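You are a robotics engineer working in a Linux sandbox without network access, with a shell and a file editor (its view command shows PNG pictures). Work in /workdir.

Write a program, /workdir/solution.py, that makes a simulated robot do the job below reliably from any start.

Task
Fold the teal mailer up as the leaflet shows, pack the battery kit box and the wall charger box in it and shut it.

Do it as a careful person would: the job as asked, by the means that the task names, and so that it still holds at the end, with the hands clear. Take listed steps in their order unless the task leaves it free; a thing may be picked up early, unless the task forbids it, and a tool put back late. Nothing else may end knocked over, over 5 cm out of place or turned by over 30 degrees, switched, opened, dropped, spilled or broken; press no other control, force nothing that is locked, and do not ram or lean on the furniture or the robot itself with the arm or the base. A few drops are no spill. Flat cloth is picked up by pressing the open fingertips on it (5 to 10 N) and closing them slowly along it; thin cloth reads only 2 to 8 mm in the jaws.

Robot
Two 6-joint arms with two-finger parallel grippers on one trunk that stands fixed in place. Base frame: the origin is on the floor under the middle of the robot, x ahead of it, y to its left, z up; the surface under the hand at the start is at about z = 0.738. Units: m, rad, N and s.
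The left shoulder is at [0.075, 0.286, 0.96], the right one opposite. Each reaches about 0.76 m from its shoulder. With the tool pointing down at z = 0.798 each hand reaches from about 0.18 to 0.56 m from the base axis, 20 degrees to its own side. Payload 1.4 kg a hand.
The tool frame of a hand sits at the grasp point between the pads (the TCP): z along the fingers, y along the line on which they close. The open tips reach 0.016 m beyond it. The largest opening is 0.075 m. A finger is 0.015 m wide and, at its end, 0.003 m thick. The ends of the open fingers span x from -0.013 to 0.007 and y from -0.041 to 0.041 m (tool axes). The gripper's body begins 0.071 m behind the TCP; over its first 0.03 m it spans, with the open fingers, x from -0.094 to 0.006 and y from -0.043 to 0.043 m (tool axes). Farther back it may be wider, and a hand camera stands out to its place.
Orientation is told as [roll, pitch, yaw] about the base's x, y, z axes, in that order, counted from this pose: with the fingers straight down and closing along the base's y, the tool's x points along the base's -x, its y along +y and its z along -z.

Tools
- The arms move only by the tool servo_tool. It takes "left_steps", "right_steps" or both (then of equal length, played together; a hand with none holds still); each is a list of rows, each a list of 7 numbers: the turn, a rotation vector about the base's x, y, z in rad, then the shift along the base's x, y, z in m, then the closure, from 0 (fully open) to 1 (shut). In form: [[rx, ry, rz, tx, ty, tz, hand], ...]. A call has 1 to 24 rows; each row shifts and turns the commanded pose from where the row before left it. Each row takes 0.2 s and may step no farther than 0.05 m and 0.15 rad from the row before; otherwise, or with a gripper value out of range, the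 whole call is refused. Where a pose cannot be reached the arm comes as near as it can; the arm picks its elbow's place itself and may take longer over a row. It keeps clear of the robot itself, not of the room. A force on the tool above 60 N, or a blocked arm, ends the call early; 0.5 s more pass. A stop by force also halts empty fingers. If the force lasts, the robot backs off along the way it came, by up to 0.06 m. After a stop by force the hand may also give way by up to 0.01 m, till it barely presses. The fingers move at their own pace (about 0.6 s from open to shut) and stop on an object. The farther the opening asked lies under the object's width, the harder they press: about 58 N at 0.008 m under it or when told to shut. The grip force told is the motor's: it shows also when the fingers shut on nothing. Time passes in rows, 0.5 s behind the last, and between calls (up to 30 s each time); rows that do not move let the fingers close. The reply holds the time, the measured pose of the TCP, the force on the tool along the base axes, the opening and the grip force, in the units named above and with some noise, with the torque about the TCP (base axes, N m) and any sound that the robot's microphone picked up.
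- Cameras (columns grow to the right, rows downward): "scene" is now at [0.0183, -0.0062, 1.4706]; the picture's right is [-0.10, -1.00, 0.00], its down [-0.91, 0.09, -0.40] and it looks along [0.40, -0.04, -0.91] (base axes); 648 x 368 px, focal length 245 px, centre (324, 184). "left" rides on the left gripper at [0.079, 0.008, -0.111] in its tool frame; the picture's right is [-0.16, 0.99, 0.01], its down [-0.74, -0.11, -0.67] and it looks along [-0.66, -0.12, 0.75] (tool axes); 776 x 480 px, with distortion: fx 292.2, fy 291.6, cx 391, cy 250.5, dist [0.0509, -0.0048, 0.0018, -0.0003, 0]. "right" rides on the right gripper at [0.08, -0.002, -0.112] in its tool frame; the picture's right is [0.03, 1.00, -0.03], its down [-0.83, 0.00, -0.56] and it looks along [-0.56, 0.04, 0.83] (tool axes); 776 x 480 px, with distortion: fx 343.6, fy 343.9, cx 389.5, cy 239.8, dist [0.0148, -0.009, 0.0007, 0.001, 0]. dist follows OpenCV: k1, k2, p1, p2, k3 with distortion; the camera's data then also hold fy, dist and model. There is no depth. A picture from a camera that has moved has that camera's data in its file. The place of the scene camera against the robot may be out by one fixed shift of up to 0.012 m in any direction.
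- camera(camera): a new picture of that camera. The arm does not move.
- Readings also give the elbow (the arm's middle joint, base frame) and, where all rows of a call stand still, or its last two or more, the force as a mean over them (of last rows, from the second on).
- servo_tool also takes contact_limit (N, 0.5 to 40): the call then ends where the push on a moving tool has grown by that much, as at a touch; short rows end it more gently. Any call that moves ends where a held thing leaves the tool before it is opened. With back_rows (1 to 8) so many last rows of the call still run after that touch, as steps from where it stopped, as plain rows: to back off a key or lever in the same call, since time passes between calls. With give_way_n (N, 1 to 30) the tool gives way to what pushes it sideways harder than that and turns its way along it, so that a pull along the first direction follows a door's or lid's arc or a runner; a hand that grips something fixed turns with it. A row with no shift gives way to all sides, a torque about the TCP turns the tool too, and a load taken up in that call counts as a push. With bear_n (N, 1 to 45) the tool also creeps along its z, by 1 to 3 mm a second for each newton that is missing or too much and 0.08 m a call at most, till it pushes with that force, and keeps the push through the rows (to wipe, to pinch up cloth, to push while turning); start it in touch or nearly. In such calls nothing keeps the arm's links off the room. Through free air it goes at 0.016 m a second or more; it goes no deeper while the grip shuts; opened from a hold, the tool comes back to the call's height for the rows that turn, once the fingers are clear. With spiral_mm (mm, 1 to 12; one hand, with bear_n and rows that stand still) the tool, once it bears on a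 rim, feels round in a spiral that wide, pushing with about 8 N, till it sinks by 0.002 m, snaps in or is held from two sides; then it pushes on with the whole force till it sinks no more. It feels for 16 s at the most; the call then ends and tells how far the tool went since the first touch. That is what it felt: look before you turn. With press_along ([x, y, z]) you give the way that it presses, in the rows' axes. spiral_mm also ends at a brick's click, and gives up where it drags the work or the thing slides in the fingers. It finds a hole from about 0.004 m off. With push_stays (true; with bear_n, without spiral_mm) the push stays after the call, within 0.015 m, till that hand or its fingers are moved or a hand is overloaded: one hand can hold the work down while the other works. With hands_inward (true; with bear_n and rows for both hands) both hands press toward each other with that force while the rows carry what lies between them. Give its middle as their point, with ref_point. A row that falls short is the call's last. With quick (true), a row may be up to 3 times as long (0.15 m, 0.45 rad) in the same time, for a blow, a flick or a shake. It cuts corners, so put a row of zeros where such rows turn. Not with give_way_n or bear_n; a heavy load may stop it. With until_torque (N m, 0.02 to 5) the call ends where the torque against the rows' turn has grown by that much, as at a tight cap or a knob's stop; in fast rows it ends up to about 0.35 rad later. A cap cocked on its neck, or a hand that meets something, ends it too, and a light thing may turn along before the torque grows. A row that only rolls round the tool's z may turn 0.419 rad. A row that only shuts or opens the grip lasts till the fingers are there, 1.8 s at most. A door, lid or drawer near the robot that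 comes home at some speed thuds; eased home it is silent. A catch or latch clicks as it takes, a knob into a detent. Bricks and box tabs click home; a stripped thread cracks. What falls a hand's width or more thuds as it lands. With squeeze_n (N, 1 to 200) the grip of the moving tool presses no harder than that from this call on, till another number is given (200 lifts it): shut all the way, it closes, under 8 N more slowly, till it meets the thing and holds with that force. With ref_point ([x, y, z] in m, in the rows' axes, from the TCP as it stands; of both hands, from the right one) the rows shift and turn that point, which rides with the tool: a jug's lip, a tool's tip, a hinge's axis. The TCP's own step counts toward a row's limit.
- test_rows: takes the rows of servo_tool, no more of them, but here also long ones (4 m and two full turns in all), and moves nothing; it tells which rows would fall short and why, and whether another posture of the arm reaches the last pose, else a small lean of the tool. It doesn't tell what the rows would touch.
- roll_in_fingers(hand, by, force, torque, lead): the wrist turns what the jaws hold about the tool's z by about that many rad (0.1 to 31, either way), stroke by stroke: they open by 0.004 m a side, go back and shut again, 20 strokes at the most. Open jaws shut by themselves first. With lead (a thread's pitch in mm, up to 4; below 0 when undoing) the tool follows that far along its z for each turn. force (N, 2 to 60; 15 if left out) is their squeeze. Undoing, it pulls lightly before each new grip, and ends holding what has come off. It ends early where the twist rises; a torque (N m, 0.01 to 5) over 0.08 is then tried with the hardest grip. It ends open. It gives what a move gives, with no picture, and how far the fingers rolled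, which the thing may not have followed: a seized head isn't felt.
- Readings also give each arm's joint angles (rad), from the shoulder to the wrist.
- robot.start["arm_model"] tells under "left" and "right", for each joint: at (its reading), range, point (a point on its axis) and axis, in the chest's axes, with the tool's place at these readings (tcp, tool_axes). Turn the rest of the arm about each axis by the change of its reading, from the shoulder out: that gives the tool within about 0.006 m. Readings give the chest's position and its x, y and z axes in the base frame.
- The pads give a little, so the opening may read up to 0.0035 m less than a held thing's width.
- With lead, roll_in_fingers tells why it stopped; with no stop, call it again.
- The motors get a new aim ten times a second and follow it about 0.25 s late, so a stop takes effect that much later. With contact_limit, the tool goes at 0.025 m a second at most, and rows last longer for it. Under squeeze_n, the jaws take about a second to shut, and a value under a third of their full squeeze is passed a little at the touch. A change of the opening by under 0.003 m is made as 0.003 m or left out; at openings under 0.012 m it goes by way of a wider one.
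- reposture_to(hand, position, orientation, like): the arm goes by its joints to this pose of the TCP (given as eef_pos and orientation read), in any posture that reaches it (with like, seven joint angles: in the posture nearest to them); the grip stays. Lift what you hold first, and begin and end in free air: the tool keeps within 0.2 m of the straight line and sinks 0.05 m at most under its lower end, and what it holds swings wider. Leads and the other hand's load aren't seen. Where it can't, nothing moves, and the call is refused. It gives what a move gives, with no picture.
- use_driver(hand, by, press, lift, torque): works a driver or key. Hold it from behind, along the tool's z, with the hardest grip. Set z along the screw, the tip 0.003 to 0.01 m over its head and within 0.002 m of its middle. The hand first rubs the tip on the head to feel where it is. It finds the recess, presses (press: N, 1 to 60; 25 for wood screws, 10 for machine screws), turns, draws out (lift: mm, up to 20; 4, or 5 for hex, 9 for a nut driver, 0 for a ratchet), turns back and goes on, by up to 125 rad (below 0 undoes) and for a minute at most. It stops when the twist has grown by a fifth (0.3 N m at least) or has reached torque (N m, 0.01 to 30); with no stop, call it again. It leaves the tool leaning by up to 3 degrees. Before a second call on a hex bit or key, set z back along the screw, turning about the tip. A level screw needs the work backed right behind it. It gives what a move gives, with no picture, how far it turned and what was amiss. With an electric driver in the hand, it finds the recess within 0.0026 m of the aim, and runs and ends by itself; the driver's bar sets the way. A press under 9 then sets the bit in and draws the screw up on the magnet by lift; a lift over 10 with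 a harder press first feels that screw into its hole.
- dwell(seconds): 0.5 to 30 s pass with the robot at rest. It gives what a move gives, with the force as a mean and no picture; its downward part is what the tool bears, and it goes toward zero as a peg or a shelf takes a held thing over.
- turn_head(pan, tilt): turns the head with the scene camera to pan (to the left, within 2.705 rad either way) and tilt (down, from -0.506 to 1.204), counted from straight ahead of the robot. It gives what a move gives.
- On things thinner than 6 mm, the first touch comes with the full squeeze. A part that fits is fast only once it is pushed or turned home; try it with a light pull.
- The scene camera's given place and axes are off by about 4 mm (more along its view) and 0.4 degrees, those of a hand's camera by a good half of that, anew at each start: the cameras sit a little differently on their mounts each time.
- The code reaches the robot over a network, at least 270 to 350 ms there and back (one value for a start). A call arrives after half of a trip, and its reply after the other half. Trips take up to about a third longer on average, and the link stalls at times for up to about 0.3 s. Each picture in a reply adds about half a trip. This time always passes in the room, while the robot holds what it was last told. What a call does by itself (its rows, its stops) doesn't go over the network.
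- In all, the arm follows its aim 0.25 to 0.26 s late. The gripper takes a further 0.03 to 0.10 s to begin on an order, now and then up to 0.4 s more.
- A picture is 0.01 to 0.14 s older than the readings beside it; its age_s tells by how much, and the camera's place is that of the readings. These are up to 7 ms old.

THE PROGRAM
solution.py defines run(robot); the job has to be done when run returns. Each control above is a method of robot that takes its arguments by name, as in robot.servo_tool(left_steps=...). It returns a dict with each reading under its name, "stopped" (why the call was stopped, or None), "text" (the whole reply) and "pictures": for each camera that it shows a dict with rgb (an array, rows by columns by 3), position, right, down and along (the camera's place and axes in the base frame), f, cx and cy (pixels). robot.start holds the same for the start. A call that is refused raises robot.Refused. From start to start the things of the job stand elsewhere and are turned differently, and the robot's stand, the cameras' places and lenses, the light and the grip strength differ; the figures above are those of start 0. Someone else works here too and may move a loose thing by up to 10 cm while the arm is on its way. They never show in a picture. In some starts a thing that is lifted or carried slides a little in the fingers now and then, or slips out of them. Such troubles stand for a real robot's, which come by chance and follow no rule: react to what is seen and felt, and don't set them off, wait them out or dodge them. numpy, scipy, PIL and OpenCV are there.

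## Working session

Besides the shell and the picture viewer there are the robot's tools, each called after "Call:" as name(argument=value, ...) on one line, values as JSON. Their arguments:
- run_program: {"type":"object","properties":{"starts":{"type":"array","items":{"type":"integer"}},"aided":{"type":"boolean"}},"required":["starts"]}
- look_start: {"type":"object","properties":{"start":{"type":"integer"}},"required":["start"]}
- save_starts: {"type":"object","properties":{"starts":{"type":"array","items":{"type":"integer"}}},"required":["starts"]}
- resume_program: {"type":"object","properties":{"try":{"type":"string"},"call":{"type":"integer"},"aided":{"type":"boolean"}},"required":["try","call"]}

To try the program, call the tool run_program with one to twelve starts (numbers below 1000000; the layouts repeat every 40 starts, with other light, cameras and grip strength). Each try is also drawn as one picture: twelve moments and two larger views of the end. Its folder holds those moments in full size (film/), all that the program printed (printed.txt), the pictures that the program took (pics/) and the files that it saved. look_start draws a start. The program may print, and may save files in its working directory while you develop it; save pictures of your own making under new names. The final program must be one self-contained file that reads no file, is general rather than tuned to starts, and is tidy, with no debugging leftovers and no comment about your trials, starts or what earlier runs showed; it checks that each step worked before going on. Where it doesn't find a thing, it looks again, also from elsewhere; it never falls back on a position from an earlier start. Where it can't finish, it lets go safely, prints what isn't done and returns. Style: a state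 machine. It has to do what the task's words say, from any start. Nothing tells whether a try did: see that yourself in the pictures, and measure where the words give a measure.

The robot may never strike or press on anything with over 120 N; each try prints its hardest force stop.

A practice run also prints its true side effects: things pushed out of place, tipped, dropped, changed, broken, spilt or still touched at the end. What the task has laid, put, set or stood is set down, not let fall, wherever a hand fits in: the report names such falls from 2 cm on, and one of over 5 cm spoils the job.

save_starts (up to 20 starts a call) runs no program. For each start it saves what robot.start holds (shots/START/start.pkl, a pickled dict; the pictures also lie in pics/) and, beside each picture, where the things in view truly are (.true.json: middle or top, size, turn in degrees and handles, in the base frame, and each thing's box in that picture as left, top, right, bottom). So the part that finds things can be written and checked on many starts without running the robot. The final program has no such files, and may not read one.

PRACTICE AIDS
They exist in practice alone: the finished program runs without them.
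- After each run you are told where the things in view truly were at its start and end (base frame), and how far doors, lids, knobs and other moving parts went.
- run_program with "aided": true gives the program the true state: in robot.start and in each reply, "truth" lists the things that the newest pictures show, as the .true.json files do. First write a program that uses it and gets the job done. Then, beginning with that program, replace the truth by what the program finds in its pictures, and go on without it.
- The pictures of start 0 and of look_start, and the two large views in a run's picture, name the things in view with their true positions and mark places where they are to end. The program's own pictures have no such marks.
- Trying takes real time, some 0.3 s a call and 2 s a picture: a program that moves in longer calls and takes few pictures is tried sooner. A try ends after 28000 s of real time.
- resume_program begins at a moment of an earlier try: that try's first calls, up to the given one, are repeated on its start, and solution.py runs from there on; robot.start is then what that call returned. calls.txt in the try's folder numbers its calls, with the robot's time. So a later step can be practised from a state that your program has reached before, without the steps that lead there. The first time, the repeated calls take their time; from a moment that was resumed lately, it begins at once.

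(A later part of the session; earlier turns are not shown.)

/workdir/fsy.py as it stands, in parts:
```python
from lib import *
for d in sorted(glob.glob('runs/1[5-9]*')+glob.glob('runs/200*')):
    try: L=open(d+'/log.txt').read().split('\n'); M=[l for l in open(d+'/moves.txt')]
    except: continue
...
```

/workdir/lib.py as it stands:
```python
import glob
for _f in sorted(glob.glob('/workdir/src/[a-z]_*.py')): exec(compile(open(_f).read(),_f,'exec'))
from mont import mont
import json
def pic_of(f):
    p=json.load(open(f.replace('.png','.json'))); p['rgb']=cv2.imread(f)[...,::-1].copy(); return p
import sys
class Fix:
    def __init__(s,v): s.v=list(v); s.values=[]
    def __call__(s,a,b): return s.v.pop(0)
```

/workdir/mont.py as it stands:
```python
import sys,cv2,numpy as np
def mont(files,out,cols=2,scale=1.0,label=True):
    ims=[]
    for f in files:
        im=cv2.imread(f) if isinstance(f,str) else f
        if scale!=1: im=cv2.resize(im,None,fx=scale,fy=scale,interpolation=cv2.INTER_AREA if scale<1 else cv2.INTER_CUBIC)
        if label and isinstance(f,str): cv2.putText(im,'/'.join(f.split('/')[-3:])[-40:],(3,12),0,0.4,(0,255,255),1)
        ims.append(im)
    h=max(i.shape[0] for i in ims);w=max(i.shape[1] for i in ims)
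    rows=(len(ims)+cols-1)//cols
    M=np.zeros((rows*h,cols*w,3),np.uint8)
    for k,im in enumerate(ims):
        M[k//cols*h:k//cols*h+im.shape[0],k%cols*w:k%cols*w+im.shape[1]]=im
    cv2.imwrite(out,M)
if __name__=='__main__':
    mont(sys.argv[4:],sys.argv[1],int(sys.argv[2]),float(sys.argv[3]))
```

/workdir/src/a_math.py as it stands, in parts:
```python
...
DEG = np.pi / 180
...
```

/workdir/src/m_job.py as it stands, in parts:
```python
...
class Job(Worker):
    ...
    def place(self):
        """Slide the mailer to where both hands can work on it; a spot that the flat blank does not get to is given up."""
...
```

View /workdir/tmp/m.png

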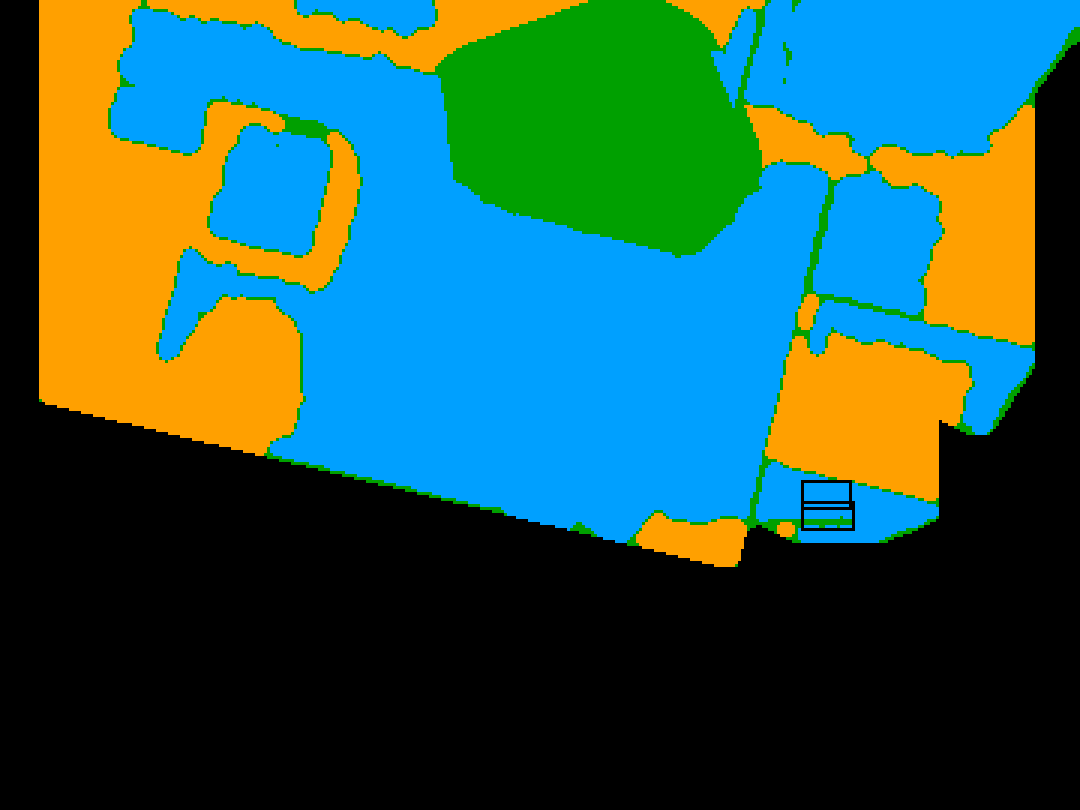

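```bash
cd /workdir; cat > lfy.py <<'E'
from lib import *
for d in sorted(glob.glob('runs/1[6-9]*')+glob.glob('runs/200*')):
    try: L=open(d+'/log.txt').read().split('\n'); M=[l for l in open(d+'/moves.txt')]
    except: continue
    for i,l in enumerate(L):
        if 'PLAN lift_front' in l or 'PLAN lift_corner' in l:
            n=int(l.split()[0]); h=l.split()[3][0]; o='lr'.replace(h,'')
            try: m=ck(d[5:],n).mailer
            except Exception as e: continue
            j=next((k for k in range(i+1,len(L)) if ' saw ' in L[k]),None)
            if j is None: continue
            e=int(L[j].split()[0])
            ms=[x for x in M if n<int(x.split()[0])<e and re.search(r'\|%s [^|]* p[67],'%h,x)]
            if not ms: continue
            a=ms[0].split('|'+h)[1].split(); b=ms[0].split('|'+o)[1].split()
            at=re.findall(r'@\S+/(\S+)',L[j]); t=re.findall(r'B=\d+',L[j])
            print(d[5:].replace('_start','.'),l.split()[2][5],fm(m.place[:2,3]),'%.0f'%(m.heading/DEG),*re.findall(r'[lr]\[[^]]*\]',l),a[1],a[2],b[1],b[2],'turn %.0f'%(float(at[0])-m.heading/DEG) if at else '',*t,'SLIP' if any('slipped' in x for x in L[i:j]) else '')
E
python3 lfy.py | tail -75
```

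```text
161.81 f 356,113 15 r[71,110,19] l[106,17,62,5,24] e-2.1,-3.3,-2.2 F-7,-1,-2 e-5.1,1.8,-1.0 F6,0,31  B=10 
161.90 f 382,205 -2 l[62,111,16] r[105,79,99,13,-17] e-3.4,1.0,-0.6 F-8,2,-2 e-9.2,-0.2,-8.8 F2,-2,29 turn -1 B=10 
161.98 f 343,88 -31 l[49,103,19] r[106,59,91,-10,2] e-2.8,0.9,-0.9 F-8,-1,-2 e-1.8,-0.8,-2.5 F3,-0,30  B=10 
162.102 f 364,98 -19 l[73,111,17] r[111,33,65,7,-16] e2.2,7.2,-3.8 F-7,1,-3 e-1.4,-7.3,-5.8 F5,0,31 turn -2 B=6 
162.82 f 382,26 10 r[57,113,10] l[105,41,69,8,21] e-1.8,-6.5,-3.2 F-6,-1,-3 e-8.3,0.6,-6.7 F8,-1,29  B=10 
162.83 f 416,188 14 r[67,107,17] l[107,68,108,12,-2] e2.7,-10.0,-5.9 F-6,-1,-3 e-9.2,3.6,-3.8 F2,1,31 turn 3 B=5 
162.84 f 391,114 5 l[73,108,8] r[107,67,102,11,-10] e1.9,8.9,-0.3 F-7,3,-3 e-5.1,-5.1,-6.5 F2,-2,29 turn -3 
162.84 f 387,115 3 r[108,17] l[107,8,79,10,10] e3.3,-8.3,-2.7 F-7,-2,-2 e-2.6,2.9,-2.3 F1,2,30 turn 1 B=7 
162.85 f 388,161 31 r[52,108,15] l[107,50,77,1,18] e-1.3,-4.3,-4.3 F-7,-1,-2 e-4.6,2.2,-1.0 F4,-1,30  B=9 
162.86 f 388,119 8 l[66,109,10] r[105,75,96,13,-11] e2.0,7.5,-1.8 F-7,2,-3 e-7.5,-4.5,-7.8 F5,1,30 turn -3 B=9 
162.87 f 425,112 11 r[64,107,14] l[105,61,76,9,16] e2.6,-7.7,-1.1 F-6,-2,-3 e-6.5,1.9,-6.1 F7,-1,30 turn 3 B=5 
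162.88 f 374,97 1 l[60,102,11] r[105,83,83,3,-8] e4.5,11.6,-1.8 F-7,2,-3 e-4.7,-5.1,-6.6 F1,-2,28 turn -3 B=7 
162.89 f 400,129 6 r[47,110,18] l[106,77,59,8,23] e3.0,-9.6,-2.9 F-7,-2,-2 e-3.2,-1.2,-2.1 F7,-0,30 turn 4 B=4 
162.99 f 371,209 28 r[29,108,20] l[108,70,80,13,22] e44.2,6.8,8.6 F-1,0,-2 e-5.8,2.2,-2.1 F4,0,30  SLIP
162.99 f 379,215 29 r[109,16] l[106,37,90,-7,8] e7.5,-16.4,-3.5 F-6,-2,-2 e-2.8,6.6,-1.4 F4,1,30 turn 4 B=4 
180.114 f 382,177 5 l[5,111,20] r[109,88,110,12,-19] e-1.6,8.2,-2.9 F-7,1,-2 e-4.1,-4.1,-2.6 F3,-1,31 turn -1 B=8 
180.124 f 380,147 4 l[59,113,10] r[101,75,109,6,-13] e-2.2,7.2,-1.0 F-7,2,-2 e-5.2,-5.8,-5.6 F3,-1,30 turn -2 B=0 
180.124 f 379,143 4 r[106,22] l[107,17,74,8,14] e0.4,-3.2,-3.6 F-7,-1,-3 e-6.8,2.9,-0.9 F1,1,30  B=8 
180.139 f 353,215 35 r[56,109,14] l[106,51,94,10,5] e-2.4,-4.7,-3.6 F-8,-0,-2 e-6.5,6.1,-3.8 F3,1,31  B=8 
180.91 f 409,105 5 l[66,106,15] r[110,59,120,9,-11] e-0.2,6.1,-2.4 F-6,1,-3 e-13.6,9.3,-10.2 F5,3,27 turn -2 B=9 
180.92 f 366,167 3 l[24,103,15] r[107,66,86,15,-12] e-1.0,6.7,-0.8 F-7,0,-3 e-4.9,-8.3,-6.8 F5,0,30 turn -2 B=6 
180.93 f 396,169 5 r[75,109,20] l[106,69,67,8,16] e6.3,-10.4,-3.0 F-6,-2,-2 e-6.6,3.4,-6.7 F6,-1,30 turn 2 B=10 
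180.94 f 369,85 -26 l[50,110,13] r[106,80,89,-9,-3] e72.2,1.0,26.4 F2,-1,-2 e-1.3,-8.5,-1.8 F5,1,32 turn -4 SLIP
180.94 f 377,88 -29 l[102,0] r[105,63,114,-11,-3] e12.6,10.3,4.2 F-8,3,-2 e1.6,-4.5,-2.1 F4,-1,29 turn -5 B=0 
180.94 f 366,84 -27 l[105,3] r[106,50,102,-7,-6] e13.6,10.2,3.5 F-6,2,-3 e0.6,-5.4,-3.1 F6,-1,30 turn -4 
180.95 f 415,4 1 l[57,104,11] r[105,58,62,16,5] e2.5,7.0,-2.2 F-7,2,-3 e-4.2,-1.4,-2.3 F2,-2,30 turn -3 B=0 
180.95 f 417,-2 -1 l[108,20] r[107,57,97,-5,-9] e6.8,9.1,-1.5 F-6,3,-2 e-0.1,-4.1,-0.9 F4,-2,30 turn -3 B=4 
180.96 f 402,112 6 r[56,110,20] l[105,49,60,11,18] e-3.4,-9.7,-13.1 F-9,-2,-7 e-9.4,1.5,-5.9 F2,-0,32 turn 1 B=9 
180.97 f 394,78 7 l[67,105,11] r[105,65,87,16,1] e2.5,11.9,-1.6 F-7,2,-4 e-11.0,3.1,-10.7 F6,3,27  B=6 
186.140 f 373,130 10 r[70,110,22] l[104,23,73,12,25] e-0.4,-3.8,0.6 F-7,-1,-2 e-6.9,2.0,-3.7 F6,1,30  B=10 
186.141 f 410,82 6 r[41,107,21] l[107,55,90,16,10] e0.6,-3.4,-3.7 F-7,-1,-3 e-5.2,3.2,-5.9 F5,-0,31 turn 2 B=10 
186.143 f 367,145 6 r[76,107,18] l[108,73,67,4,22] e-1.8,-4.7,-2.8 F-7,-0,-3 e-3.6,1.5,-4.8 F5,-1,29 turn 0 B=1 
186.143 f 383,95 14 r[109,13] l[106,47,86,-3,7] e5.7,-10.2,-1.5 F-6,-2,-2 e-3.2,2.8,-6.7 F6,-0,28 turn 3 B=7 
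186.144 f 398,146 7 l[59,105,8] r[99,77,103,11,-13] e-0.9,5.7,-0.6 F-6,0,-2 e-5.4,-4.2,-8.3 F2,-1,29  B=0 
186.144 f 398,146 7 r[107,17] l[106,-4,70,7,16] e1.3,-3.6,-2.5 F-5,-1,-2 e-7.3,1.9,-6.1 F4,0,29  B=9 
186.145 f 408,133 1 r[73,105,20] l[104,68,71,10,11] e0.2,-5.0,-3.2 F-8,-1,-3 e-7.1,1.1,-2.3 F5,-1,31  B=9 
186.146 f 411,66 5 r[64,106,14] l[106,68,100,13,12] e-0.7,-3.4,-1.7 F-7,-1,-2 e-6.1,1.2,-8.9 F4,-1,28 turn 1 
186.146 f 411,69 5 r[106,11] l[108,51,102,0,7] e0.6,-3.0,-1.8 F-8,-1,-2 e-5.0,1.5,-8.5 F5,0,28  B=8 
186.147 f 348,170 23 r[78,106,22] l[106,51,84,3,8] e1.4,-10.5,-5.0 F-8,-3,-2 e-7.6,4.2,-4.7 F5,1,29 turn 3 
186.147 f 344,171 25 r[109,16] l[106,39,86,3,-4] e8.5,-12.1,-0.1 F-6,-2,-2 e-5.9,4.9,-4.9 F5,1,28 turn 3 B=4 
186.148 f 402,125 3 l[60,108,3] r[109,66,87,17,-13] e2.0,8.4,-0.6 F-8,2,-2 e-4.1,-0.1,-6.6 F7,4,29 turn -3 B=6 
186.149 f 393,165 -11 l[63,108,11] r[102,77,99,4,-15] e0.7,4.9,-0.8 F-7,2,-2 e-2.7,-7.8,-7.5 F5,1,29 turn -2 B=1 
186.149 f 399,157 15 r[108,18] l[106,37,87,-3,6] e0.6,-5.5,-2.8 F-7,-1,-2 e-7.6,5.9,-3.3 F4,1,31  B=8 
186.150 f 417,114 9 l[68,107,7] r[102,85,123,4,-9] e4.9,10.6,-1.5 F-6,3,-3 e-13.9,-9.8,-11.8 F4,-0,29 turn -3 B=6 
186.151 f 388,215 26 r[61,108,17] l[106,55,72,1,13] e1.8,-7.1,-3.7 F-7,-1,-2 e-4.4,2.6,-3.2 F5,-0,32 turn 2 B=6 
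186.153 f 407,140 5 l[71,111,15] r[108,80,123,-5,-15] e62.1,-18.3,21.4 F0,0,-2 e-3.1,-6.6,-6.8 F3,-2,30 turn -3 SLIP
186.153 f 404,140 4 r[108,16] l[107,54,82,3,17] e7.2,-8.9,-2.4 F-5,-2,-2 e-3.4,0.1,-4.9 F5,0,30 turn 3 B=4 
195.120 f 360,198 33 r[58,109,15] l[106,53,68,0,14] e-1.4,-4.6,-3.0 F-7,-1,-3 e-6.8,3.5,-1.8 F5,1,31  B=8 
195.121 f 360,34 0 r[70,108,21] l[106,76,94,2,12] e-1.6,-3.6,-1.7 F-8,-1,-2 e-6.0,2.3,-4.7 F4,1,29 turn 1 B=10 
195.130 f 377,218 -3 l[42,109,9] r[104,81,110,13,-14] e-2.2,2.3,-1.7 F-9,0,-4 e-15.6,0.1,-8.7 F7,4,28  B=5 
195.134 f 360,97 -29 l[43,107,16] r[102,63,82,-6,-4] e-0.1,6.4,-0.8 F-7,1,-3 e-0.1,-3.2,-1.6 F4,-1,30 turn -2 B=7 
195.142 f 355,86 -14 l[84,102,16] r[105,53,102,-4,-4] e-2.3,4.3,-2.5 F-7,0,-4 e-2.3,-6.8,-5.7 F2,-2,28  B=8 
195.152 f 402,128 4 r[67,108,16] l[106,37,58,15,28] e-3.4,-4.7,-12.8 F-8,1,-6 e-7.1,-1.1,-5.4 F2,-1,29  
195.152 f 403,126 5 r[106,15] l[109,67,60,-3,2] e6.1,-7.9,-1.1 F-6,-1,-2 e-5.4,2.5,-5.7 F6,0,29 turn 2 B=5 
195.154 f 381,144 6 l[24,105,16] r[105,76,108,12,-13] e0.6,9.3,-2.5 F-7,1,-3 e-3.5,-4.7,-2.5 F5,-2,31 turn -2 B=6 
195.155 f 409,112 4 l[42,109,11] r[101,80,94,17,-6] e-0.3,4.1,-0.9 F-7,2,-2 e-8.7,-4.3,-8.6 F3,-1,30 turn -2 B=8 
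195.156 f 387,79 14 l[69,109,11] r[103,80,115,12,-10] e-0.9,5.4,-1.6 F-7,1,-3 e-7.0,-1.1,-6.9 F0,-1,29 turn -2 B=5 
195.157 f 392,54 11 r[69,109,17] l[106,70,92,3,8] e-3.9,-4.5,-14.7 F-6,1,-12 e-3.8,3.4,-5.1 F2,1,30 turn 3 B=1 
195.157 f 388,56 8 r[109,8] l[106,71,81,-8,4] e12.4,-14.3,-0.0 F-5,-2,-3 e-1.9,3.9,-1.7 F6,-0,30 turn 3 B=5 
195.158 f 378,-5 -23 l[54,110,13] r[106,46,86,4,13] e-1.6,6.0,-2.9 F-8,0,-3 e-5.3,-4.7,-5.7 F4,-1,30 turn -1 
195.158 f 381,-3 -25 l[109,12] r[106,43,91,-5,-4] e7.9,9.5,0.6 F-7,2,-2 e-1.8,-6.9,-4.0 F6,-1,30 turn -3 B=5 
195.159 f 363,84 -28 l[34,109,13] r[106,68,92,-6,0] e-4.3,0.5,-2.3 F-8,1,-2 e-1.8,-2.7,-1.9 F5,1,30  B=8 
200.160 f 369,200 26 r[66,109,17] l[107,44,104,13,17] e-1.7,-4.8,-4.0 F-7,-2,-3 e-7.1,3.5,-3.3 F2,1,30  B=9 
200.161 f 363,33 2 r[79,102,15] l[110,82,78,-5,10] e-0.6,-3.5,1.1 F-8,0,-2 e-5.4,1.7,-2.6 F5,-1,31  B=10 
200.162 f 377,69 5 r[82,108,18] l[110,-16,58,15,21] e-1.2,-4.1,-1.5 F-6,-1,-2 e-9.7,0.6,-7.9 F4,1,29  B=9 
200.163 f 395,176 6 l[31,110,12] r[105,76,112,13,-15] e-1.3,6.5,-2.3 F-8,2,-3 e-6.1,-5.5,-8.7 F5,1,30 turn -1 B=9 
200.164 f 389,98 4 l[39,108,18] r[101,77,102,12,-3] e-0.7,7.9,-1.7 F-7,2,-3 e-9.4,-6.3,-6.5 F2,-0,30 turn -2 B=4 
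200.165 f 382,145 1 l[62,112,11] r[106,58,94,11,-15] e-0.1,7.6,0.3 F-7,2,-3 e-5.1,-7.3,-9.7 F5,-1,28 turn -2 B=6 
200.166 f 399,171 7 r[78,107,21] l[108,80,69,-3,12] e0.3,-7.0,-6.4 F-6,-1,-2 e-6.1,-0.0,-3.8 F2,0,30  B=8 
200.167 f 406,114 3 l[68,109,11] r[108,66,104,8,-16] e1.2,9.3,-1.7 F-7,1,-2 e-6.3,-5.4,-9.3 F4,-1,28 turn -2 B=5 
200.168 f 386,115 -0 l[70,105,4] r[105,65,88,7,-10] e1.4,6.3,0.1 F-7,1,-3 e-7.1,-8.1,-7.5 F5,2,31 turn -1 B=10 
200.169 f 403,110 7 l[55,109,10] r[104,78,93,16,-9] e-1.9,6.1,-2.2 F-9,1,-3 e-6.5,-1.3,-9.0 F6,3,30  B=12 
200.170 f 386,203 0 l[70,112,5] r[101,86,93,13,-17] e68.0,-9.5,26.0 F1,0,-2 e-9.2,-3.3,-8.7 F3,1,31 turn -4 SLIP
200.170 f 388,203 -1 l[109,10] r[104,82,120,11,-15] e17.7,12.1,4.7 F-6,4,-3 e-9.2,-2.8,-8.8 F1,-3,29 turn -7 B=5 
200.171 f 380,44 -4 l[62,109,14] r[107,65,83,9,11] e-1.9,5.1,-1.4 F-7,0,-3 e-8.1,0.6,-7.6 F6,2,28  B=13 
```

```bash
cd /workdir && wc -l src/*.py && cat src/m_job.py
```

```text
   101 src/a_math.py
   273 src/b_arm.py
    76 src/c_vision.py
   168 src/d_blank.py
   306 src/e_rig.py
   166 src/f_track.py
    80 src/f_ucarton.py
    61 src/f_vtable.py
   181 src/g_plan.py
   565 src/h_folds.py
   135 src/i_room.py
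   699 src/m_job.py
   113 src/z_dev.py
  2924 total


# ---------------------------------------------------------------- looking and handling

TABLE_ABOUT = 0.738


class Cramped(Trouble):
    """There is no room for a motion."""


class Moved(Trouble):
    """A thing no longer lies where it was seen."""


def hidden_creases(m):
    """The creases that can hardly be seen under a side wall that is rolled over, or that the latched sides hold fast."""
    fast = ["front", "back", "left outer", "right outer"] if all(map(m.latched, HANDS)) else []
    return fast + [name for side in HANDS if m.angles[side + " outer"] > 30 for name in side_parts(side)[1 if m.rolled(side) else 3:]]


def doubts(m, changed=()):
    """How far the mailer may be off from what is known of it."""
    fast = [name for side in HANDS if m.latched(side) for name in (side + " outer", "front", "back")]
    fast += ["lid"] if m.angles["lid"] > 25 else []
    creases = [0.5 if name in hidden_creases(m) else 12 if name in changed else 1.5 if name in fast else 6 if m.angles[name] > 6 else 2
               for name in NAMES[1:]]
    return spread(0.008, 0.05, creases, tilt=0.1 if 3 < m.angles["back"] < 35 else 0.002)


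def track_mailer(views, states):
    """Fit the mailer to pictures after a step that was to lead it through these states, and may have stopped short."""
    changed = [name for name in NAMES[1:] if np.ptp([state.angles[name] for state in states]) > 4]

    def best(guesses, *others):
        return max([*others, *(Sighting(views, guess, doubts(guess, changed)) for guess in guesses)],
                   key=lambda seen: (max(seen.mailer.angles.values()) < 140, seen.score))

    def differ(a, b):
        return np.abs(a.stack - b.stack)[:, :3, :3].max() > 0.25 or np.abs(a.place - b.place)[:3, 3].max() > 0.015

    guesses = []
    for state in states[::-1]:
        rocked = [state.lying(), state.lying(state.angles["back"])] if 3 < state.angles["back"] < 70 else [state]
        guesses += [guess for guess in rocked if all(differ(guess, other) for other in guesses)]
    seen = best(guesses)
    for share, turn in ((0.5, 45), (0.35, 180)):
        if seen.share() < share:
            seen = best([search_mailer(views[-1], guess, turn) for guess in {states[0], states[-1]}], seen)
    for crease in NAMES[1:]:
        shares = [seen.share(name, unseen=crease not in changed) for name in NAMES if crease in (name, PANELS[name].parent)]
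        if min(shares) < 0.4 and crease not in hidden_creases(seen.mailer):
            angle = seen.best_angle(crease)
            if abs(angle - seen.mailer.angles[crease]) > 7:
                seen = best([seen.mailer.bent({crease: angle})], seen)
    if max(state.angles["lid"] for state in states) > 25:
        lid, likeness = lid_angle(seen)
        if likeness > 0.8:
            changed = ["flap"]
            return best([seen.mailer.bent({"lid": lid, "flap": flap, **wings}) for flap in (50, 70, 90, 105)
                         for wings in ({}, {side + " wing": 88 for side in HANDS})])
    return best([seen.mailer])


def pairs(m, motion, hold, hands=HANDS):
    return [{hand: partial(motion, m.lying()), OTHER[hand]: partial(hold, m)} for hand in hands]


def parts(paths, first, last):
    return {path.hand: path.stops[first:last] for path in paths}


class Worker:
    """Keeps track of the mailer and the boxes, and carries motions out."""

    def __init__(self, robot):
        self.rig = Rig(robot)
        self.arms = self.rig.arms
        self.planner = Planner(self.arms)
        self.things = self.planner.things
        self.mailer = None
        self.table = None
        self.calibrated_at = None
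        self.handling = None
        self.holder = None
        self.folder = "left"
        self.passed = []
        self.latching = set()
        self.clicked = set()
        self.filled = False
        self.leeway = 0.005

    @property
    def cartons(self):
        return [self.things[name] for name in CARTONS if name in self.things]

    def best_fit(self, choices, tries):
        """Paths for the choice of motions that fits the room best, and their lack of room."""
        fits = []
        for scatter in (0, 0.5, 0.7, 0.7)[:tries]:
            for motions in choices:
                fits.append(self.planner.fit(motions, scatter))
            paths, lack, _ = min(fits, key=lambda fit: fit[2])
            if lack < 0.004:
                break
        return paths, lack

    def plan(self, *choices, limit=0.016, tries=4):
        paths, lack = self.best_fit(choices, tries)
        if lack > limit:
            raise Cramped("there is no room for a motion")
        return paths

    def travel(self, goals, openings=None):
        """Bring the arms to these joint angles and openings, one after the other."""
        openings = {hand: arm.opening if arm.cargo else 0.0 for hand, arm in self.arms.items()} | (openings or {})

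        def go(hand, q):
            arm = self.arms[hand]
            if np.allclose(q, arm.goal_q, atol=1e-3) and arm.opening == openings[hand]:
                return True
            room = self.planner.lacks(self.planner.bodies(hand, arm.goal_q, openings[hand]), self.mailer).max() < 0.002
            for opening in dict.fromkeys([openings[hand]] * int(room) + [arm.opening]):
                route = self.planner.route(hand, q, opening, self.mailer)
                if route:
                    self.rig.open_to(hand, opening)
                    if not opening and not arm.cargo and arm.width > 0.0012:
                        raise Trouble("the fingers have caught something")
                    self.rig.swing({hand: route})
                    self.rig.open_to(hand, openings[hand])
                    return True
            return False

        waiting = [hand for hand, q in goals.items() if not go(hand, q)]
        if waiting and (waiting[1:] or len(goals) == 1) and not np.any(self.arms[OTHER[waiting[0]]].push):
            go(OTHER[waiting[0]], self.arms[OTHER[waiting[0]]].rest)
        if not all(go(hand, goals[hand]) for hand in waiting):
            raise Trouble("an arm finds no free way")

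    def approach(self, paths):
        self.travel({path.hand: path.joints[0] for path in paths}, {path.hand: path.stops[0].opening for path in paths})

    def follow(self, path, first=1, last=None, holder=None):
        """Go along a part of a path; the holding hand braces against the push. Card that proves stiff is pushed harder."""
        stops = path.stops[first:last]
        cuts = [0] + [k + 1 for k, stop in enumerate(stops[:-1]) if stop.exact or stop.then] + [len(stops)]
        for a, b in zip(cuts, cuts[1:]):
            moves, end = {path.hand: stops[a:b]}, stops[b - 1]
            if holder:
                held = holder.stops[-1]
                moves[holder.hand] = [replace(held, force=held.force - np.multiply(stop.force, [0.5, 0.5, 0]))
                                      for stop in stops[a:b]]
            self.passed += [stop.mailer for stop in stops[a:b]]
            self.rig.move(moves)
            if end.then:
                getattr(self.rig, end.then)(path.hand, end)
            elif end.exact and np.any(end.force):
                self.rig.press_on(path.hand)
                gain = np.linalg.norm(self.arms[path.hand].push) / np.linalg.norm(end.force)
                stops = [replace(stop, force=np.multiply(stop.force, gain)) for stop in stops]
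            elif end.exact:
                self.rig.arrive(path.hand)

    def hold(self, holder):
        self.approach([holder])
        self.check_stayed()
        self.follow(holder)
        self.holder = holder.hand

    def let_go(self, holder):
        self.holder = None
        self.rig.move({holder.hand: holder.stops[-2::-1]})

    def withdraw(self):
        """Let go and draw each hand back along its fingers, as far as there is room."""
        holder, self.holder = self.holder, None
        for hand in sorted(HANDS, key=lambda hand: hand == holder):
            self.rig.relax(None if hand == holder else holder)
            arm = self.arms[hand]
            ways = 0.3 * EZ - 0.8 * arm.goal[:3, 2], EZ + 0.1 * EX
            for back, way in product((0.11, 0.08, 0.05, 0.025), ways) if arm.tip[2, 3] < self.planner.table + 0.25 else ():
                stop = Stop(pose(back * way) @ arm.goal, arm.opening)
                q, miss = arm.solve(stop.pose, arm.goal_q)
                bodies, other = self.planner.bodies(hand, q, arm.opening), self.planner.bodies(OTHER[hand])
                if max(miss - 0.01, 0.015 - deck_gap(bodies[1]), self.planner.lack_between(bodies, other)) < 0.005:
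                    self.rig.move({hand: [stop]})
                    break

    def find_blank(self):
        """Find the flat blank from the head; the level that it lies on tells how the head's camera sits."""
        for pan in (0.1, 0.5, -0.3):
            self.rig.call("turn_head", pan=pan, tilt=1.05)
            view = self.rig.look("scene")
            view.cov = np.diag(np.repeat([0.002, 0.007], 3) ** 2)
            seen = Sighting([view], search_mailer(view, Mailer(pose([0.4, 0.1, TABLE_ABOUT]))), spread(0.01, 0.05, 0.1, 0.01))
            seen = Sighting([view], seen.mailer.lying(), spread(0.005, 0.02, 0.1, 0.01))
            if seen.share() > 0.55:
                self.rig.scene_fix = self.rig.scene_fix @ inv(view.pose) @ seen.cameras[0]
                view.pose = seen.cameras[0]
                self.mailer = Mailer(seen.mailer.lying().place)
                self.planner.table = self.mailer.place[2, 3] - HALF_CARD
                return view
        raise Trouble("the flat mailer is not to be seen")

    def calibrate(self):
        """Learn each arm's errors from how the flat blank looks in its camera."""
        for hand, arm in self.arms.items():
            for figures in SURVEY:
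                paths, lack, _ = self.planner.fit({hand: partial(survey, self.mailer, *figures)})
                if lack > 0.005:
                    continue
                self.approach(paths)
                seen = Sighting([self.rig.look(hand)], self.mailer, spread(1e-5, 1e-5, 0.01, 1e-5, 1e-5))
                if seen.counts[0] > 50 and seen.share() > 0.55:
                    arm.calibrate(seen.cameras[0], seen.cov[-6:, -6:])
            self.travel({hand: arm.rest})
            if len(arm.sightings) < 4:
                raise Trouble("a hand's camera does not find the mailer")
        self.calibrated_at = self.mailer.place

    def spot_cartons(self, views, sought=None):
        """Note where the boxes lie; gives the names of those that no view shows.

        Unless a box is sought, it only counts if it is seen clearly and near to where it was."""
        missing = []
        for name in CARTONS:
            known = name != sought and self.things.get(name)
            found = [(misfit, carton) for view in views
                     for misfit, carton in search_carton(view, name, self.mailer, self.planner.table)
                     if not known or (misfit < 0.25 and np.linalg.norm(gap(known.place, carton.place)[0]) < 0.16)]
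            if found:
                self.things[name] = min(found, key=lambda pair: pair[0])[1]
            else:
                missing.append(name)
        return missing

    def seek(self, name):
        """Look for a box with the hands' cameras, first where it was last seen."""
        last = [(*self.things[name].place[:2, 3], heading) for heading in (70, 10)] if name in self.things else []
        others = [(x, y, 70) for y in (-0.15, -0.4, 0.1, 0.4) for x in (0.35, 0.55)] + [(0.45, y, 10) for y in (0.62, -0.62)]
        for x, y, heading in last + others:
            hand = "right" if y < 0.15 else "left"
            with suppress(Trouble):
                self.approach(self.plan({hand: partial(look_at, self.mailer, np.array([x, y, self.planner.table]), 330, heading)}))
                if name not in self.spot_cartons([self.rig.look("scene"), self.rig.look(hand)], name):
                    self.handling = None
                    return
        raise Trouble(f"the {name} is not to be found")

    def see(self):
        """See how the mailer and the boxes are now."""
        views = [self.rig.look(name) for name in (*HANDS, "scene")]
        seen = track_mailer(views, [*self.passed, self.mailer])
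        if seen.share() < 0.35:
            raise Trouble("the mailer does not look as it should")
        m = seen.mailer.lying(seen.mailer.tilt * (seen.mailer.tilt > 2))
        self.clicked |= self.latching if self.rig.clicks else set()
        for side in filter(m.rolled, HANDS):
            m = m.bent(dict(zip(side_parts(side), [90] * 5 if side in self.clicked else [88, 50, 105, 90, 90])))
        self.clicked = set(filter(m.latched, HANDS))
        if self.clicked:
            upright = 86 + 2 * len(self.clicked)
            m = m.bent({"front": upright, "back": upright, "lid": m.angles["lid"] + m.angles["back"] - upright})
        self.mailer = Mailer(pose((self.planner.table + HALF_CARD - m.hinge[2]) * EZ) @ m.place, m.angles)
        if not self.filled:
            self.spot_cartons(views[::-1])

    def observe(self, expected=None):
        """Step back and look."""
        self.passed.insert(0, self.mailer)
        self.mailer = expected or self.mailer
        self.approach(self.plan({hand: partial(watch, self.mailer) for hand in HANDS}, limit=0.05))
        for hand in HANDS:
            self.rig.fix_aim(hand)
        self.see()
        self.passed = []

    def check_stayed(self):
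        """Make sure that nobody has moved the mailer while the arms were on their way."""
        seen = Sighting([self.rig.look("scene")], self.mailer, doubts(self.mailer))
        shift, turn = gap(self.mailer.place, seen.mailer.place)
        if len(seen.fits) > 25 and (seen.share() < 0.35 or max(np.linalg.norm(shift), abs(turn[2]) / 8) > self.leeway):
            self.leeway += 0.003
            raise Moved("the mailer has been moved")

    def begin(self, *choices):
        paths = self.plan(*choices)
        self.approach(paths[::-1])
        self.check_stayed()
        return paths

    def fold(self, motion, hold, hands):
        """One of these hands makes the motion while the other holds the mailer."""
        work, holder = self.plan(*pairs(self.mailer, motion, hold, hands))
        self.folder = work.hand
        self.hold(holder)
        self.mailer = holder.stops[-1].mailer
        self.approach([work])
        self.rig.clicks, self.latching = 0, {work.hand} if motion is fold_side else set()
        held = sum(stop.held for stop in work.stops)
        try:
            self.follow(work, last=held, holder=holder)
        finally:
            if motion is fold_side:
< truncated lines 320-397 >
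...                  self.handling, self.things[name] = name, end
                        self.move_carton(hand, name, partial(shift_carton, self.mailer, goal, packing))
                        return self.seek(name)
        hand = min(HANDS, key=distance.get)
        if gripped and distance[hand] < 0.45:
            raise Cramped(f"the {name} can't be carried to its place")
        self.travel({OTHER[hand]: self.arms[OTHER[hand]].rest})
        motion, goal = draw_carton, nearer_spot(carton, hand, self.table, self.beside(carton))
        if carton.place[0, 3] < 0.26:
            motion, goal = nudge_carton, pose((0.28 - carton.place[0, 3]) * EX) @ carton.place
        self.handling = name
        self.follow(self.reach_carton(hand, name, partial(motion, self.mailer, goal)))
        self.things[name] = replace(carton, place=goal)
        return self.seek(name)

    def move_carton(self, hand, name, motion):
        rig, arm = self.rig, self.arms[hand]
        path = self.reach_carton(hand, name, motion)
        over, _, around, above, there = path.stops
        self.follow(path, last=3)
        carton = self.things[name]
        rig.clasp(hand, carton.size[1] / MM)
        arm.cargo = replace(self.things.pop(name), place=inv(around.pose) @ carton.place)
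        try:
            rig.move({hand: [replace(over, opening=arm.opening)]})
            self.travel({hand: path.joints[3]})
            rig.settle([hand])
            self.check_stayed()
        except Trouble:
            if arm.grip > 0.8:
                self.travel({hand: path.joints[0]})
                self.set_down(hand, around, over)
            raise
        else:
            self.set_down(hand, there, above)
        finally:
            if arm.cargo:
                self.things[name], arm.cargo = replace(carton, place=pose([*arm.tip[:2, 3], self.table.z])), None

    def set_down(self, hand, there, above):
        rig, arm = self.rig, self.arms[hand]
        rig.move({hand: [above.shifted((there.pose[2, 3] + 0.012 - above.pose[2, 3]) * EZ, opening=arm.opening)]})
        rig.settle([hand])
        rig.move({hand: [there.shifted(-0.001 * EZ, opening=arm.opening, speed=0.03)]})
        carton, arm.cargo = arm.cargo, None
        self.things[carton.name] = replace(carton, place=there.pose @ carton.place)
        rig.open_to(hand, there.opening)
        rig.move({hand: [above]}, squeeze_n=200)


# ---------------------------------------------------------------- the job

class Stuck(Exception):
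    """A step has been tried too often."""


# Fits and searches that come up empty raise the latter two.
MISHAPS = Trouble, ValueError, LookupError


class Job(Worker):
    """A state machine. Each state checks its step against what was last seen and names the next state;
    after anything is done to the mailer, the checks begin again from the first."""

    def __init__(self, robot):
        super().__init__(robot)
        self.tries = Counter()
        self.state = "survey"

    def count(self, step, most=6):
        self.tries[step] += 1
        if self.tries[step] > most:
            raise Stuck(f"{step} did not work")

    def lack(self, motion, hold, hand):
        return self.best_fit(pairs(self.mailer, motion, hold, [hand]), 2)[1]

    def attempt(self, motion, hold, side=None, most=6):
        """Try a fold; where either hand may do it and it has failed twice, the hands swap their parts if they can."""
        step, hands = f"{side or ''} {motion.__name__}".strip().replace("_", " "), [side] if side else HANDS
        self.count(step, most)
        if not side and self.tries[step] in (3, 5, 8) and self.lack(motion, hold, OTHER[self.folder]) < 0.006:
            hands = [OTHER[self.folder]]
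        with self.needing_room():
            self.fold(motion, hold, hands)
        return "clear"

    @contextmanager
    def needing_room(self):
        """A step that finds no room gets the mailer moved elsewhere."""
        self.tries["sliding the mailer"] = 0
        try:
            yield
        except Cramped:
            self.shun_spot(spot_of(self.mailer), 10)
            raise

    def shun_spot(self, spot, weight):
        self.table.snags[self.mailer.flat][tuple(spot)] += weight

    def way_to(self, spot):
        return np.linalg.norm((spot - spot_of(self.mailer.lying())) * [1, 0.6, 0.15])

    def choose_spot(self):
        """The best spot for the mailer; while it is flat, the first folds are planned there beforehand."""
        m, snags = self.mailer.lying(), self.table.snags[True]
        while (spot := tuple(best_spot(m, self.table))) not in snags and m.flat and len(snags) < 30:
            boxes, there = {name: self.things.pop(name) for name in CARTONS}, Mailer(m.place).at(*spot)
            lack = max(self.best_fit(choices, 1)[1] for choices in (pairs(there, lift_front, hold_back_middle),
                                                                    pairs(there.tipped(8), raise_front, hold_back)))
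            snags[spot] = np.clip((lack - 0.005) / 0.002, 0, 4) ** 2
            self.things.update(boxes)
        return np.array(spot)

    def packing_goals(self, carton, side, hand):
        """The box's place in the mailer, well behind the flap; or, if the hand can't take it for that, places where it can."""
        if self.grips(hand, carton, True):
            return [self.mailer.place @ pose([0.009, side * (0.06 - carton.size[1] / 2), HALF_CARD])]
        spots = parking_spots(carton, hand, self.table, taken(self.mailer, []) - 0.08, self.beside(carton))
        return (spot for spot in spots if self.grips(hand, replace(carton, place=spot), True))

    def survey(self):
        self.count("finding the things")
        self.rig.swing({hand: [arm.rest] for hand, arm in self.arms.items()})
        view = self.find_blank()
        missing = self.spot_cartons([view])
        self.calibrate()
        for name in missing:
            self.seek(name)
        self.table = self.things["surroundings"] = Table(view, self.mailer, self.cartons)
        return "clear"

    def clear(self):
        """Put the boxes out of the way of the folding."""
        if all(map(self.mailer.latched, HANDS)):
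            return "finish" if self.mailer.closed else "place"
        zone = working_zone(self.mailer, self.table, self.choose_spot())
        for carton in sorted(self.cartons, key=lambda carton: carton.place[0, 3]):
            spots = partial(parking_spots, carton, table=self.table, zone=zone, others=self.beside(carton))
            now, best = crowding(carton, [spot_of(carton), spot_of(replace(carton, place=spots("right")[0]))], zone)
            step = f"moving the {carton.name} aside"
            if now > best + (0.04 if self.tries[step] else 0.005) and self.tries[step] < 6:
                self.count(step)
                self.carry(carton.name, spots)
                return "clear"
        return "place"

    def place(self):
        """Slide the mailer to where both hands can work on it; a spot that the flat blank does not get to is given up."""
        m = self.mailer.lying()
        spot = self.choose_spot()
        now, best = awkwardness(m, self.table, np.array([spot_of(m), spot]))
        slides = self.tries["sliding the mailer"]
        fragile = (self.mailer.tilt > (10 if m.flat else 4) or m.tucked
                   or (self.filled and m.angles["lid"] > 25 and not self.tries["tuck flap"]))
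        if now > best + 2 + slides ** 2 and self.way_to(spot) > 0.008 + 0.003 * slides and slides < 5 and not fragile:
            self.count("sliding the mailer")
            self.slide_mailer(spot)
            if slides >= 2 and self.mailer.flat and self.way_to(spot) > 0.02:
                self.shun_spot(spot, 5)
            return "clear"
        if max(m.angles.values()) < 4 and np.linalg.norm(gap(self.calibrated_at, m.place)[0]) > 0.08:
            self.travel({hand: arm.rest for hand, arm in self.arms.items()})
            self.mailer = Mailer(m.place)
            self.calibrate()
        return "walls"

    def walls(self):
        angles = self.mailer.angles
        if angles["back"] < 3 and angles["front"] < 25:
            return "front"
        if self.mailer.flat:
            self.attempt(raise_front, hold_back)
            # A lid that stays down may lie under the leaflet's edge.
            self.table.margin += 0.012 * (self.mailer.angles["back"] < 12 and self.mailer.angles["front"] > 25)
            return "clear"
        if self.mailer.tilt > 4 and (angles["back"] >= 35 or self.tries["laying the base flat"] < 2):
            self.count("laying the base flat")
            if self.tries["laying the base flat"] == 2:
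                self.slide_mailer(spot_of(self.mailer.lying()) - 0.02 * EX)
            else:
                self.flatten()
            return "clear"
        if angles["back"] < 35:
            return self.attempt(raise_back, hold_base)
        for wall, motion, hold in (("back", crease_back, hold_side), ("front", crease_front, hold_side)):
            if angles[wall] < 82 - 5 * self.tries["crease " + wall] and max(angles[f"{side} {wall} ear"] for side in HANDS) < 45:
                return self.attempt(motion, hold)
        return "ears"

    def front(self):
        """Get the front wall off the table, by its edge and by a bent ear in turn; failing that, try another spot."""
        side = "left" if self.mailer.heading < 0 else "right"
        bent = [side for side in (side, OTHER[side]) if self.mailer.angles[side + " front ear"] > 6]
        tries = self.tries["lift front"]
        if bent and min(tries, 4) > self.tries[bent[0] + " lift corner"] and self.lack(lift_corner, hold_back_middle, bent[0]) < 0.014:
            return self.attempt(lift_corner, hold_back_middle, bent[0])
        if not bent and min(2 * tries, 6) > self.tries[side + " lift ear"] and self.lack(lift_ear, hold_inside, side) < 0.014:
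            return self.attempt(lift_ear, hold_inside, side)
        if tries // 3 > self.tries["finding another spot"]:
            self.count("finding another spot")
            self.shun_spot(spot_of(self.mailer), 10)
            return "clear"
        return self.attempt(lift_front, hold_back_middle, most=10)

    def ears(self):
        for side in HANDS:
            for ear, motion in ((" back ear", crease_back_ear), (" front ear", twist_front_ear)):
                if self.mailer.angles[side + ear] < 66 and self.mailer.angles[side + " outer"] < 20:
                    return self.attempt(motion, hold_side, side)
        return "sides"

    def sides(self):
        m = self.mailer
        tries = {side: self.tries[side + " fold side"] for side in HANDS if not m.latched(side)}
        if len(tries) == 1 and m.angles["lid"] > 3 + 2 * sum(self.tries[side + " lean lid"] for side in HANDS):
            return self.attempt(lean_lid, hold_wall, *tries)
        for side in tries:
            outer, top, inner = (m.angles[name] for name in side_parts(side)[:3])
            edge = m.point(side + " inner", 0, SIDE[side] * 250)[2] - m.place[2, 3]
            if edge < 0.015 + 0.003 * (tries[side] - self.tries[side + " lift side"] // 2) and outer < 30:
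                return self.attempt(lift_side, hold_inside, side)
            if outer < 32 and top + inner > 60:
                return self.attempt(pull_side, hold_inside, side)
        for side in tries:
            for wall, motion in (("front", stand_front), ("back", stand_back)):
                if len(tries) == 2 and m.angles[wall] < 80 - 8 * max(0, self.tries["stand " + wall] - tries[side]):
                    return self.attempt(motion, hold_inside)
            return self.attempt(fold_side, hold_inside, side)
        return "flaps" if self.filled else "pack"

    def pack(self):
        m = self.mailer
        near, far = sorted(self.cartons, key=lambda carton: np.linalg.norm(gap(carton.place, m.place)[0]))
        for carton, other in ((near, far), (far, near)):
            if not m.contains(carton.points(FLANKS)):
                self.count(f"packing the {carton.name}", 8)
                mine, others = (apply(inv(m.place), box.place[:3, 3])[1] for box in (carton, other))
                side = np.sign(mine * (not m.contains(other.place[:3, 3])) - others)
                with self.needing_room():
                    self.carry(carton.name, partial(self.packing_goals, carton, side))
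                return "clear"
        self.filled = True
        for carton in self.cartons:
            del self.things[carton.name]
        return "flaps"

    def flaps(self):
        angles = self.mailer.angles
        if angles["lid"] < 25:
            for side in HANDS:
                if angles[side + " wing"] < 38:
                    return self.attempt(twist_wing, hold_wall, side)
            if angles["flap"] < 72 - 7 * self.tries["twist flap"]:
                return self.attempt(twist_flap, hold_wall)
        return "shut"

    def shut(self):
        m = self.mailer
        if m.angles["lid"] < 25:
            self.count("leading the wings in")
            paths = self.begin({hand: partial(lead_wings, m) for hand in HANDS})
            self.passed += [stop.mailer for stop in paths[0].stops]
            self.rig.move(parts(paths, 1, 2))
            self.rig.settle(HANDS)
            self.rig.move(parts(paths, 2, None))
            self.observe(paths[0].stops[-1].mailer.bent({"lid": 45}))
            return "clear"
        if m.tucked:
            self.count("pressing the lid shut")
            path, = self.begin(*({hand: partial(press_lid, m)} for hand in HANDS))
            self.follow(path)
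            self.observe(path.stops[-1].mailer)
            return "clear"
        if m.angles["lid"] > 58:
            return self.attempt(lift_lid, hold_rim)
        slack = m.angles["flap"] < 64 - 12 * (self.tries["crease flap"] > self.tries["tuck flap"])
        return self.attempt(crease_flap if slack else tuck_flap, hold_rim)

    def recover(self):
        """Let go, step back and look again."""
        self.count("recovering", 24)
        self.withdraw()
        if not self.table:
            return "survey"
        with suppress(Trouble):
            self.see()
        self.observe()
        if self.handling:
            self.seek(self.handling)
        return "clear"

    def finish(self):
        self.travel({hand: arm.rest for hand, arm in self.arms.items()})
        return "done"

    def give_up(self):
        with suppress(*MISHAPS):
            self.withdraw()
            if self.mailer:
                self.finish()
        return "done"

    def step(self):
        try:
            self.state = getattr(self, self.state)()
        except Stuck as why:
            print(f"Not done: {why}, so the mailer is not folded, packed and shut.")
            self.state = "give_up"
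        except MISHAPS as why:
            print(f"In state {self.state}: {why}")
            self.state = "recover"


def run(robot):
    job = Job(robot)
    while job.state != "done":
        job.step()
```

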